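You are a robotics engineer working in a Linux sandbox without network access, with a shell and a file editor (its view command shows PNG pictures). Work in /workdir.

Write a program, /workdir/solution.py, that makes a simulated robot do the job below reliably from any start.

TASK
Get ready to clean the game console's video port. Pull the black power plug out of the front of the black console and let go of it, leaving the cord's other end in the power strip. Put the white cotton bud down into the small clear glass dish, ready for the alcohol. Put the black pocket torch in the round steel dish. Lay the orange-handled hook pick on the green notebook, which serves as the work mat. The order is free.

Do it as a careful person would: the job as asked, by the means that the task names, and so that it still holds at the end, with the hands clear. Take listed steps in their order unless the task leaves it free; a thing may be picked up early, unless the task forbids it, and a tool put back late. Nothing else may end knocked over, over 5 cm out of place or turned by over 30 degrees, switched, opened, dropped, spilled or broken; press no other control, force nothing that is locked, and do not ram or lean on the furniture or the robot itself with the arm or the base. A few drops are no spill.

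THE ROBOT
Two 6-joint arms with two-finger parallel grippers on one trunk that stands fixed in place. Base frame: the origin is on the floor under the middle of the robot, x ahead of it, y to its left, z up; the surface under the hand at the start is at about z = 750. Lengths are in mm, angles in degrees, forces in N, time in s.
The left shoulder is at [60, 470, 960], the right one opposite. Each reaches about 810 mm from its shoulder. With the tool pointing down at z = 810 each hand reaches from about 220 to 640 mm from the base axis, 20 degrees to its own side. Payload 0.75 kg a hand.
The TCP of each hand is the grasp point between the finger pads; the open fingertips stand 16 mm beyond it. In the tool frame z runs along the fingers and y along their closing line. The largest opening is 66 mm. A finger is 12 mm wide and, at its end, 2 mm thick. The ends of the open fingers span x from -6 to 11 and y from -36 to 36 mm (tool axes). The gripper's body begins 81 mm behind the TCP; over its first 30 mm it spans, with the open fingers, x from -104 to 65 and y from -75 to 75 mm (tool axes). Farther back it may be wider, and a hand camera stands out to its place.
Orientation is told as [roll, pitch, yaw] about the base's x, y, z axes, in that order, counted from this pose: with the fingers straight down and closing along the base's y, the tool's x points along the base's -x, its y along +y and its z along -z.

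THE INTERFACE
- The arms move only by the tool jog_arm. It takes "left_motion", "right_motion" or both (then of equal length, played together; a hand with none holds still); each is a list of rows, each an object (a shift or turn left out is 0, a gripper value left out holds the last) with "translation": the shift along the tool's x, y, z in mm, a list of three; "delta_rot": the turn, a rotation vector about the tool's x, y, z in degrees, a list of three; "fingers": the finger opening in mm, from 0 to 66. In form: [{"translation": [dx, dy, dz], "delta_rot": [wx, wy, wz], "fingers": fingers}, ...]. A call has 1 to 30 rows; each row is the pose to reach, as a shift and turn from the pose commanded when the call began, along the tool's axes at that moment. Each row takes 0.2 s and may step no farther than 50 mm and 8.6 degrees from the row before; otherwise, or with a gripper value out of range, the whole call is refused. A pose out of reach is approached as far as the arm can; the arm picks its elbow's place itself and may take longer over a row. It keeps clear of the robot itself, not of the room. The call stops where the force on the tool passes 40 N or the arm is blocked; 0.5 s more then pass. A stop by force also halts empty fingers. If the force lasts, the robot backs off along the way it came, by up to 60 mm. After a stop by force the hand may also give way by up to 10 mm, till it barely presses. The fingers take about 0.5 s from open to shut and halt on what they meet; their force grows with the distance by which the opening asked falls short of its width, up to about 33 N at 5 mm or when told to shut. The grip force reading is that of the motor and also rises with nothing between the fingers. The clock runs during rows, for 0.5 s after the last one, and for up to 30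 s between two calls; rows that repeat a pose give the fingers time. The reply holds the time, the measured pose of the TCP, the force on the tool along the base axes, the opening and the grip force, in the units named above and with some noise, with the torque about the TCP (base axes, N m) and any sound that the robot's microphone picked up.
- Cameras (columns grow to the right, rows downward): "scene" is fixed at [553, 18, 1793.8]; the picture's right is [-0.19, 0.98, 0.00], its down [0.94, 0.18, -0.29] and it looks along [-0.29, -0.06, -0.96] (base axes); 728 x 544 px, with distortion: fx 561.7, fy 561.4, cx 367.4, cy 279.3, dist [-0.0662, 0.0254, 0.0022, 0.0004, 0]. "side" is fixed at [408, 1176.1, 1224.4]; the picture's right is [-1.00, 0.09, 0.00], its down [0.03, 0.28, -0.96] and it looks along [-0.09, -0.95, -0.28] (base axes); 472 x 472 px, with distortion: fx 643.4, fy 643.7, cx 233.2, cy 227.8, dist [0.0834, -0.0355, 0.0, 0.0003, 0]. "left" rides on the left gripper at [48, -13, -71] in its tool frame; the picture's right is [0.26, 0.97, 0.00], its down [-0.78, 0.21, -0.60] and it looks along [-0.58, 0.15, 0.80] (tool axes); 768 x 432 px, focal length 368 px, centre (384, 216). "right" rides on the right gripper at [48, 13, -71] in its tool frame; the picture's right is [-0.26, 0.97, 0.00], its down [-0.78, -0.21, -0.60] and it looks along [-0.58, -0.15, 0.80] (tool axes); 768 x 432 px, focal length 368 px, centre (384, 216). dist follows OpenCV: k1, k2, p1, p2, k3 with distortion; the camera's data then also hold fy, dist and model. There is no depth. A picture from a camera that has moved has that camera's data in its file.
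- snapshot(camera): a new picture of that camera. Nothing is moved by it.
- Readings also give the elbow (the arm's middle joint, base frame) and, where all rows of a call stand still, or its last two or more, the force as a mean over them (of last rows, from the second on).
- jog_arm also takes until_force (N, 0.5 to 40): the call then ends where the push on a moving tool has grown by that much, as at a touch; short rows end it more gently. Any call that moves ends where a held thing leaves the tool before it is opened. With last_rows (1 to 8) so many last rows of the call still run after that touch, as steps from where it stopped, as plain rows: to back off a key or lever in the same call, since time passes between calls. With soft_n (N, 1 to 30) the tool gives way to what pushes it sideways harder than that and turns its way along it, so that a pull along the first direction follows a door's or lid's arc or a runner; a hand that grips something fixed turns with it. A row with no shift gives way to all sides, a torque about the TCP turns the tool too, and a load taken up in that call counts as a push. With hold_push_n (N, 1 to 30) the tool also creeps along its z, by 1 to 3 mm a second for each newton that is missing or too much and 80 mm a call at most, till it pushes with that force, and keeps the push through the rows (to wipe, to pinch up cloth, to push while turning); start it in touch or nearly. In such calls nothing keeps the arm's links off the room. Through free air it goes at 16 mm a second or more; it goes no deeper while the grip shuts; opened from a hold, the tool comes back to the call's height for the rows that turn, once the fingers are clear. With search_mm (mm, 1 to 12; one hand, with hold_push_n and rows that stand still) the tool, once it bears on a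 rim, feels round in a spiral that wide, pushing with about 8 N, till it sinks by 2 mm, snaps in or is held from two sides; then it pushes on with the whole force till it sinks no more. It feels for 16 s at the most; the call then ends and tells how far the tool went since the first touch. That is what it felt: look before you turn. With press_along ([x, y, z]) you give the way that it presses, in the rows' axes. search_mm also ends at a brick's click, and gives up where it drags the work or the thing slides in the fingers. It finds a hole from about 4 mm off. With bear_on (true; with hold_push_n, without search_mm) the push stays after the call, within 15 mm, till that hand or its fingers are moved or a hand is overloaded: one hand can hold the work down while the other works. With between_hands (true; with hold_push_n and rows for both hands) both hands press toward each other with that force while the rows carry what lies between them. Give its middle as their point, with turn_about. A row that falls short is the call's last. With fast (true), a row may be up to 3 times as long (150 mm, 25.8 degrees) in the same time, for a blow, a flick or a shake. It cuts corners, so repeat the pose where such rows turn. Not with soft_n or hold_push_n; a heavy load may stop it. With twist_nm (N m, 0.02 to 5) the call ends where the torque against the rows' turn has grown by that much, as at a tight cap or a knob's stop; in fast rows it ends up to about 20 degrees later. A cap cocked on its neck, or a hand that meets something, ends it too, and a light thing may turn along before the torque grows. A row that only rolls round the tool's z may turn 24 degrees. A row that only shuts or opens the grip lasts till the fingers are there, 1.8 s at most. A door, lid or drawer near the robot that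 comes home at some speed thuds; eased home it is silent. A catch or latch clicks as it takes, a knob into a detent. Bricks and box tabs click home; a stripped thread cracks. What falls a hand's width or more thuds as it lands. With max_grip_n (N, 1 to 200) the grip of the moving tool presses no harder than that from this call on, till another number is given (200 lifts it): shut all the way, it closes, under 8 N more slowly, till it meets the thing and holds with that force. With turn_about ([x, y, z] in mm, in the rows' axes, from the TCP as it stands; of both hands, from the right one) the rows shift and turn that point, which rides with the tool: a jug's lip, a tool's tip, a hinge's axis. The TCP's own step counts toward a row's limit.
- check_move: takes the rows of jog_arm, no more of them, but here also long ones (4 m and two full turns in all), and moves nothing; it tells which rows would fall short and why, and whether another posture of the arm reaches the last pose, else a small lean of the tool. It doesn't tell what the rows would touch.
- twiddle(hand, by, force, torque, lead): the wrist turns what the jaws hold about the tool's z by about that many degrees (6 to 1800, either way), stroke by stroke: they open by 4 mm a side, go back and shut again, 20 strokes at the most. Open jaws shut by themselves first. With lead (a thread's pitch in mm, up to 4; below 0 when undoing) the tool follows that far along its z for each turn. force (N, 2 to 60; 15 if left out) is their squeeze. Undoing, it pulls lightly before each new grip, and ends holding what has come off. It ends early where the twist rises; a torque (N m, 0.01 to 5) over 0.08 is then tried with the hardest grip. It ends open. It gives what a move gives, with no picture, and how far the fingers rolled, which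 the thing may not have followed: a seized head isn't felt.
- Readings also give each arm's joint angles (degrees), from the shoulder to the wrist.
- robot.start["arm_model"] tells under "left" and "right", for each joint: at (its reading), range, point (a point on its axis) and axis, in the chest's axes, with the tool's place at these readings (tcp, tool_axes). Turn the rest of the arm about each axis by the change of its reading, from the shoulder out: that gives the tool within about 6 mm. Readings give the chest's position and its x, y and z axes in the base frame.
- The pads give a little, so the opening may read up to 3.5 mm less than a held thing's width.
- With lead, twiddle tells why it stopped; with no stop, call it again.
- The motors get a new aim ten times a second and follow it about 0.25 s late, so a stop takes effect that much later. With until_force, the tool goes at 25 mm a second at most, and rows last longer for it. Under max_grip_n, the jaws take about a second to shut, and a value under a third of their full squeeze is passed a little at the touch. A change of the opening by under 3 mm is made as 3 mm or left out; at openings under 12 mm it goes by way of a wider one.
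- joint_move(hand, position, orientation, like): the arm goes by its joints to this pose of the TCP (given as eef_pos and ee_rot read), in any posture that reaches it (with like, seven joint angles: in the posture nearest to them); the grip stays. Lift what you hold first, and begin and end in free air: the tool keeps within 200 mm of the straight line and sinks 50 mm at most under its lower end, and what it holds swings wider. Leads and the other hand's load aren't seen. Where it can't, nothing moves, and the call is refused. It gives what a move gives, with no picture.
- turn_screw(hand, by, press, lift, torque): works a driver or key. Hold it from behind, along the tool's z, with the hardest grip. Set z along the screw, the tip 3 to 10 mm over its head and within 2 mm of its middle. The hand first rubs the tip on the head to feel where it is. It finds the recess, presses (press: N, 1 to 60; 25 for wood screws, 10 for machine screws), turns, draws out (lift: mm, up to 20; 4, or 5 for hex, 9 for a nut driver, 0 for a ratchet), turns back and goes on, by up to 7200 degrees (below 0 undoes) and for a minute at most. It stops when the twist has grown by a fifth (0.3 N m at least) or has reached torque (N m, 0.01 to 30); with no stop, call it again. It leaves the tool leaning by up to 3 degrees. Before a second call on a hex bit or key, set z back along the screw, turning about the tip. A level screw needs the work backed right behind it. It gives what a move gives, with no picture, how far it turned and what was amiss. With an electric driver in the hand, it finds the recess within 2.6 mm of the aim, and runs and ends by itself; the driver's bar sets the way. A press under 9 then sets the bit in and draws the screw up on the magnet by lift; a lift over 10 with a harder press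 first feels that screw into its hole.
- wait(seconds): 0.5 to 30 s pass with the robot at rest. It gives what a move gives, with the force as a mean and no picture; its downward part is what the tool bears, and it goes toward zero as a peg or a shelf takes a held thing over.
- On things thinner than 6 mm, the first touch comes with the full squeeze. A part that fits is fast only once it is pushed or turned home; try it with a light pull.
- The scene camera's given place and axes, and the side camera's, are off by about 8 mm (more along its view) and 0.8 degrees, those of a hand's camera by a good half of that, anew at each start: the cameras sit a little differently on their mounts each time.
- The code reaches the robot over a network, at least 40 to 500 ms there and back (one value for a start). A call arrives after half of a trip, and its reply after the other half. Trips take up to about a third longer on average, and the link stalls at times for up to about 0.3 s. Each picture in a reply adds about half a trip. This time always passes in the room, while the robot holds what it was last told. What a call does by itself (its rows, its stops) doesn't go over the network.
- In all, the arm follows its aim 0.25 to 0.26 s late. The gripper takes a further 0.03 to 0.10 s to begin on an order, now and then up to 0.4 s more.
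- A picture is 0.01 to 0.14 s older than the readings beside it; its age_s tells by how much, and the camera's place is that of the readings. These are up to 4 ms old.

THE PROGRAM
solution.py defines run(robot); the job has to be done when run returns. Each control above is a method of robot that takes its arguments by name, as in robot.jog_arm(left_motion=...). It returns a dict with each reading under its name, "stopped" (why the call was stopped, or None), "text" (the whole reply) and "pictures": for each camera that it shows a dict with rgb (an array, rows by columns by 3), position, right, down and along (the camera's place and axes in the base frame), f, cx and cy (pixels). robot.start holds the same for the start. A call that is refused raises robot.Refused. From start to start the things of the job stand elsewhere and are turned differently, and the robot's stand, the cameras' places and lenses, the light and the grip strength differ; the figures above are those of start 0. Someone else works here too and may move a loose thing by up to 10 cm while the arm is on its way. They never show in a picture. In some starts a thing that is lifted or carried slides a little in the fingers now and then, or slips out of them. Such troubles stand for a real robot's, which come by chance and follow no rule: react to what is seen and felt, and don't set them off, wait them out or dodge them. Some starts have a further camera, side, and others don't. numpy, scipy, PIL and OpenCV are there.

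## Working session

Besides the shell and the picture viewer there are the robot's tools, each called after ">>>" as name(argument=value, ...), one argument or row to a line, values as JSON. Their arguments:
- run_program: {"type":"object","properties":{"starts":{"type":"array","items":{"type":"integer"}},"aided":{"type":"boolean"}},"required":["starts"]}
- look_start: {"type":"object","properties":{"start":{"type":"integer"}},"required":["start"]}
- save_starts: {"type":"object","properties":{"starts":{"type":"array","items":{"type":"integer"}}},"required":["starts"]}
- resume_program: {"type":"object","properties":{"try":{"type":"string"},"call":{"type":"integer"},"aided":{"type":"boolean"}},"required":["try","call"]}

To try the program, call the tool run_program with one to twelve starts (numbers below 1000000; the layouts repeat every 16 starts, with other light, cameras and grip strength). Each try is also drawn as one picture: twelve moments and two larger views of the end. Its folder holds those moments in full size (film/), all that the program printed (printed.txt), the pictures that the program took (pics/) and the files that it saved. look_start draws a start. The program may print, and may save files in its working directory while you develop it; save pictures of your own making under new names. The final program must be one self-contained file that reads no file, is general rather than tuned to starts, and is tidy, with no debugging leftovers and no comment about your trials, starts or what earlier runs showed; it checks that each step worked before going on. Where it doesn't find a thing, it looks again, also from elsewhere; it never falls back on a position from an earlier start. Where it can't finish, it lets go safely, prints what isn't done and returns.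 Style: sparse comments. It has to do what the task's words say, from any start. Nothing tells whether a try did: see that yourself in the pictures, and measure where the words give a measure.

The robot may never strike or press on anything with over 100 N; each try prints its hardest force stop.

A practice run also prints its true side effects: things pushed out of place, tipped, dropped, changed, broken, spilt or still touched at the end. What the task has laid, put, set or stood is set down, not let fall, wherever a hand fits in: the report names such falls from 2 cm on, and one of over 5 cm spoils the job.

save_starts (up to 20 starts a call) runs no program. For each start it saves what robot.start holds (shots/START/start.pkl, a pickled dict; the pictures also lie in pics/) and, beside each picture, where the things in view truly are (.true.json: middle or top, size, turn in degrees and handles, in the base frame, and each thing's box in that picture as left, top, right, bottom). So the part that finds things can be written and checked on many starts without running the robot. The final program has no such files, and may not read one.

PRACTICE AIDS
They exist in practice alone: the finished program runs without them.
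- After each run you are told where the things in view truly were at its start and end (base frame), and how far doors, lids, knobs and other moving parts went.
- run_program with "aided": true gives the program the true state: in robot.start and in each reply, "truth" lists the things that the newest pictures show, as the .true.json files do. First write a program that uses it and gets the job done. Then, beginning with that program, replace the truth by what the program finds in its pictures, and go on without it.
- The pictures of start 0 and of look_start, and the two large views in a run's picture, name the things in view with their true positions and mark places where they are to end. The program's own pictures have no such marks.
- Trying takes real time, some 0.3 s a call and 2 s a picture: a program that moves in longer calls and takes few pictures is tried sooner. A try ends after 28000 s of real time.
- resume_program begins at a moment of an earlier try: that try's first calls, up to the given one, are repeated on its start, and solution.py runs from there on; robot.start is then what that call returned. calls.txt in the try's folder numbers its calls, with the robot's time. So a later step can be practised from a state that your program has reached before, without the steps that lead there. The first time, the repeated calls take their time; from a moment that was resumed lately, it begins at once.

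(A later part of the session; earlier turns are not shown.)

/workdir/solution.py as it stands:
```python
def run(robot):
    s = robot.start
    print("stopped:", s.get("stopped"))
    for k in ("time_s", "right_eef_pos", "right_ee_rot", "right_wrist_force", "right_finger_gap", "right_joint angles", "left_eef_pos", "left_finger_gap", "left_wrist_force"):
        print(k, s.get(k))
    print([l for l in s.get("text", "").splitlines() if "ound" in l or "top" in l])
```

View /workdir/dev/pm.png

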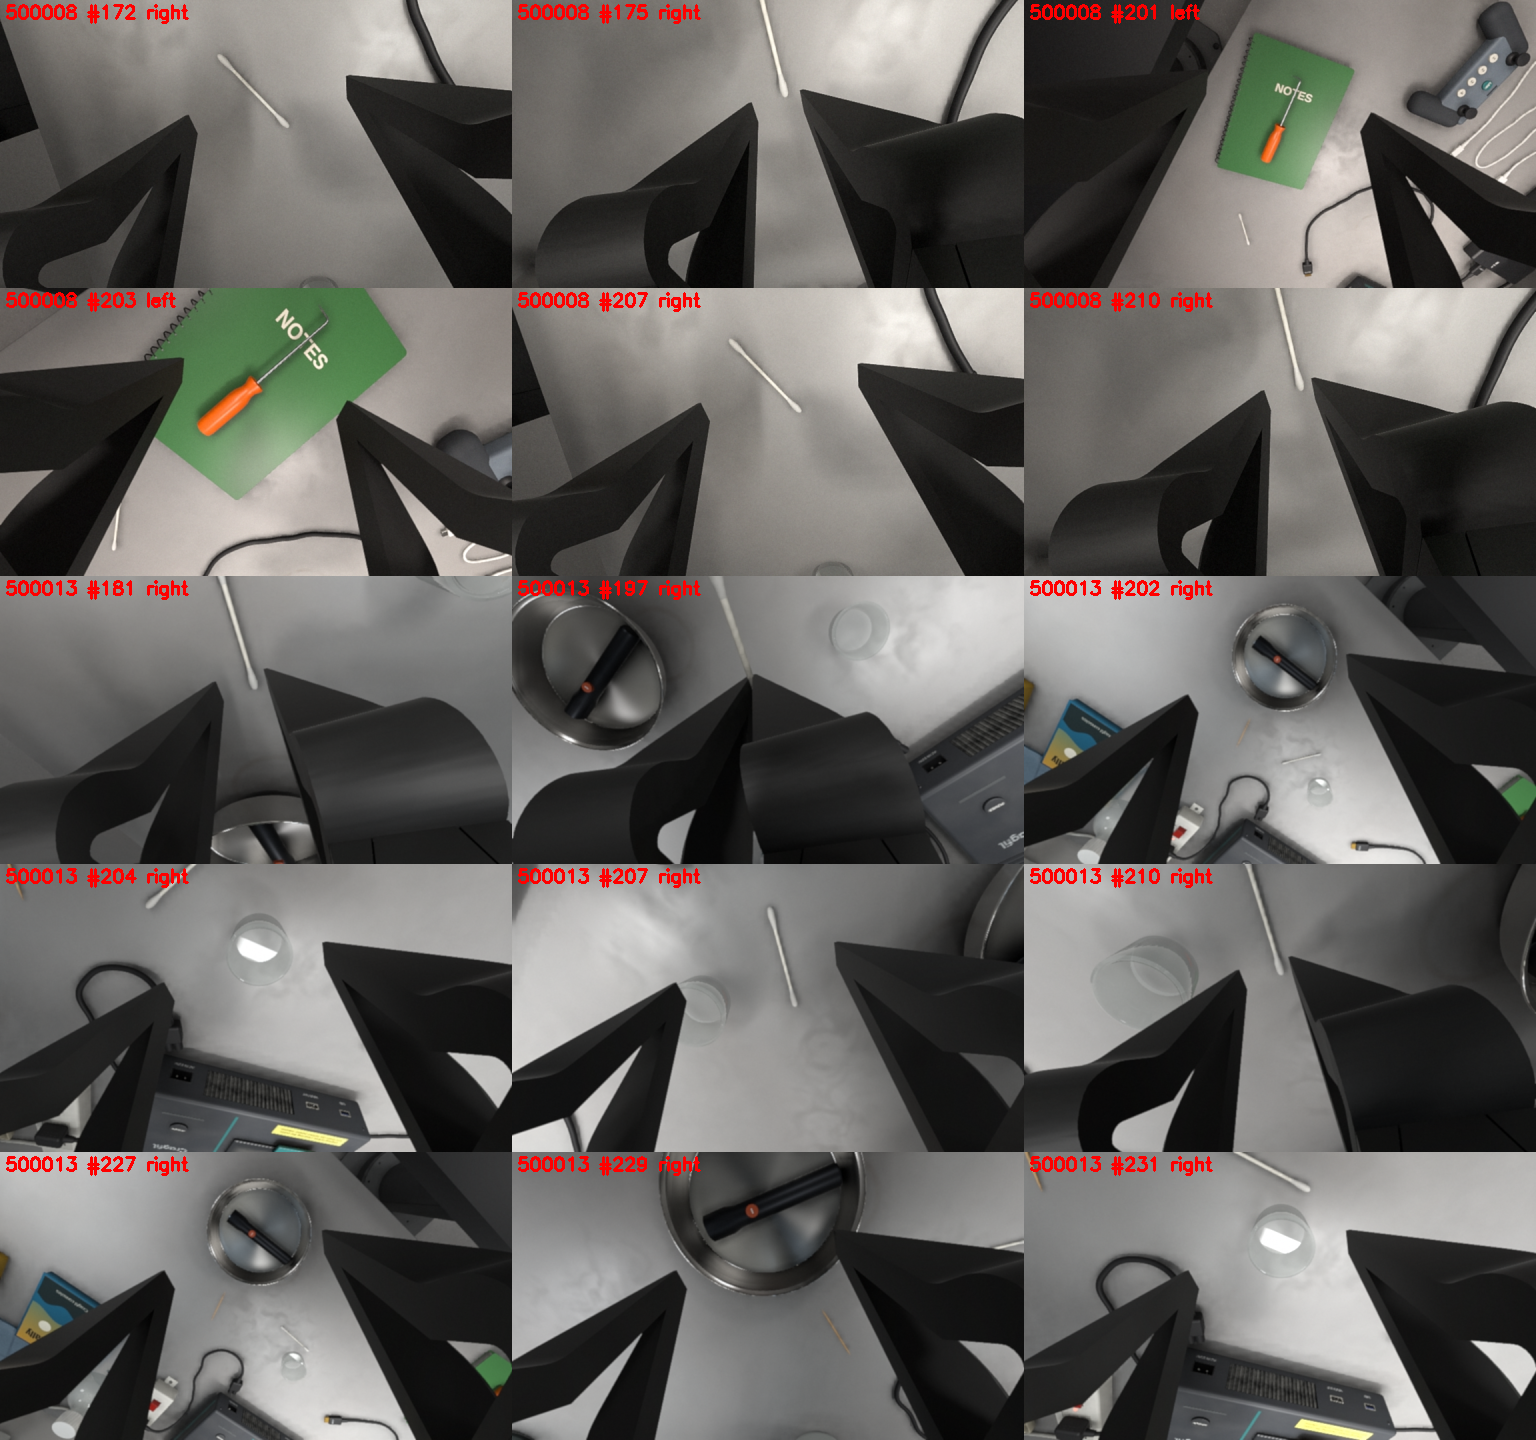

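>>> resume_program(
  try="035_start500008",
  call=196,
)

```text
start 500008: the program ran to its end; ended at 347 s after 0 calls; force stops 1, the hardest at 40 N; side effects: none; picture: runs/039_start500008/film.png
truly, at the start (base frame, mm): console power plug middle [657.0, -198.0, 779.0], turned -90.0 degrees; cotton bud middle [408.0, 14.0, 752.0], turned -46.0 degrees; small glass dish middle [473.0, -194.0, 767.0], turned 61.0 degrees; pocket torch middle [481.0, -320.0, 760.0], turned -91.0 degrees; steel parts dish middle [352.0, -347.0, 771.0], turned 14.0 degrees; hook pick middle [388.0, -90.0, 758.0], turned 4.0 degrees; notebook middle [341.0, 225.0, 756.0], turned 15.0 degrees; torch button middle [480.0, -335.0, 770.0], slid to -0.0 (shut 0.0, open 2.0); console video plug middle [565.0, -3.0, 755.0], turned -140.0 degrees; wooden toothpick middle [515.0, -352.0, 753.0], turned 13.0 degrees; bottle cap middle [685.0, -422.0, 937.0], turned -102.0 degrees; video lead middle [662.0, 152.0, 754.0]; alcohol bottle middle [685.0, -422.0, 846.0], turned -102.0 degrees; right thumb stick middle [557.0, 391.0, 791.0], turned to 0.0 degrees (shut 0.0, open 20.0); console power cord middle [692.0, -254.0, 763.0]; right stick dome middle [557.0, 391.0, 778.0], turned to 0.0 degrees (shut 0.0, open 20.0)
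truly, at the end (base frame, mm): console power plug middle [637.0, -228.0, 760.0], turned -80.0 degrees; cotton bud middle [406.0, 12.0, 752.0], turned -46.0 degrees; small glass dish middle [473.0, -194.0, 767.0], turned 61.0 degrees; pocket torch middle [352.0, -340.0, 774.0], turned -90.0 degrees; steel parts dish middle [352.0, -347.0, 771.0], turned 14.0 degrees; hook pick middle [340.0, 226.0, 771.0], turned 101.0 degrees; notebook middle [341.0, 225.0, 756.0], turned 15.0 degrees; console video plug middle [565.0, -3.0, 755.0], turned -140.0 degrees; video lead middle [662.0, 152.0, 754.0]; number one button middle [532.0, 464.0, 779.0], slid to -0.0 (shut 0.0, open 2.0); left thumb stick middle [557.0, 479.0, 791.0], turned to 0.0 degrees (shut 0.0, open 20.0); number two button middle [532.0, 445.0, 779.0], slid to -0.0 (shut 0.0, open 2.0); number three button middle [532.0, 426.0, 779.0], slid to -0.0 (shut 0.0, open 2.0); left stick dome middle [557.0, 479.0, 778.0], turned to 0.0 degrees (shut 0.0, open 20.0); console power button middle [722.0, -184.0, 807.0], slid to -0.0 (shut 0.0, open 2.0); number four button middle [532.0, 407.0, 779.0], slid to -0.0 (shut 0.0, open 2.0)
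truly, parts that move: torch button slides from 0 (shut) to 2 (open) mm: -0 at the start, -0 to -0 on the way, -0 at the end; right thumb stick turns from 0 (shut) to 20 (open) degrees: 0 at the start, 0 to 0 on the way, 0 at the end; right stick dome turns from 0 (shut) to 20 (open) degrees: 0 at the start, 0 to 0 on the way, 0 at the end; number one button slides from 0 (shut) to 2 (open) mm: -0 at the start, -0 to -0 on the way, -0 at the end; left thumb stick turns from 0 (shut) to 20 (open) degrees: 0 at the start, 0 to 0 on the way, 0 at the end; number two button slides from 0 (shut) to 2 (open) mm: -0 at the start, -0 to -0 on the way, -0 at the end; number three button slides from 0 (shut) to 2 (open) mm: -0 at the start, -0 to -0 on the way, -0 at the end; left stick dome turns from 0 (shut) to 20 (open) degrees: 0 at the start, 0 to 0 on the way, 0 at the end
stopped: stopped in row 3 (right hand): the force on the tool passed its limit at 40 N (the readings are from after the stop); the commanded pose is now the measured one
time_s 346.7
right_eef_pos [430.6, -3.6, 845.1]
right_ee_rot [2.8, -2.0, -45.6]
right_wrist_force [-9.3, -12.9, 0.5]
right_finger_gap 12.4
right_joint angles [52.3, 59.0, 0.0, 34.7, -2.4, 83.9, 98.0]
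left_eef_pos [331.5, 538.0, 1022.5]
left_finger_gap 66.0
left_wrist_force [-0.9, 1.0, -1.2]
['stops so far: 1, the hardest at 40 N', 'stopped in row 3 (right hand): the force on the tool passed its limit at 40 N (the readings are from after the stop); the commanded pose is now the measured one']
```

```bash
cd /workdir; cp dev/final_solution.py solution.py; md5sum solution.py; cmp solution.py runs/036_start500015/solution.py && cmp solution.py runs/035_start500000/solution.py && echo "identical to the tried file"; python -c "import solution; print(solution.run)"; grep -n -E "open\(|pickle|truth|imwrite|\.load\(" solution.py; wc -l solution.py
```

```text
1f634f01be565ed3e0808d0549608edf  solution.py
identical to the tried file
<function run at 0x7fe41e4b0400>
1516 solution.py
```

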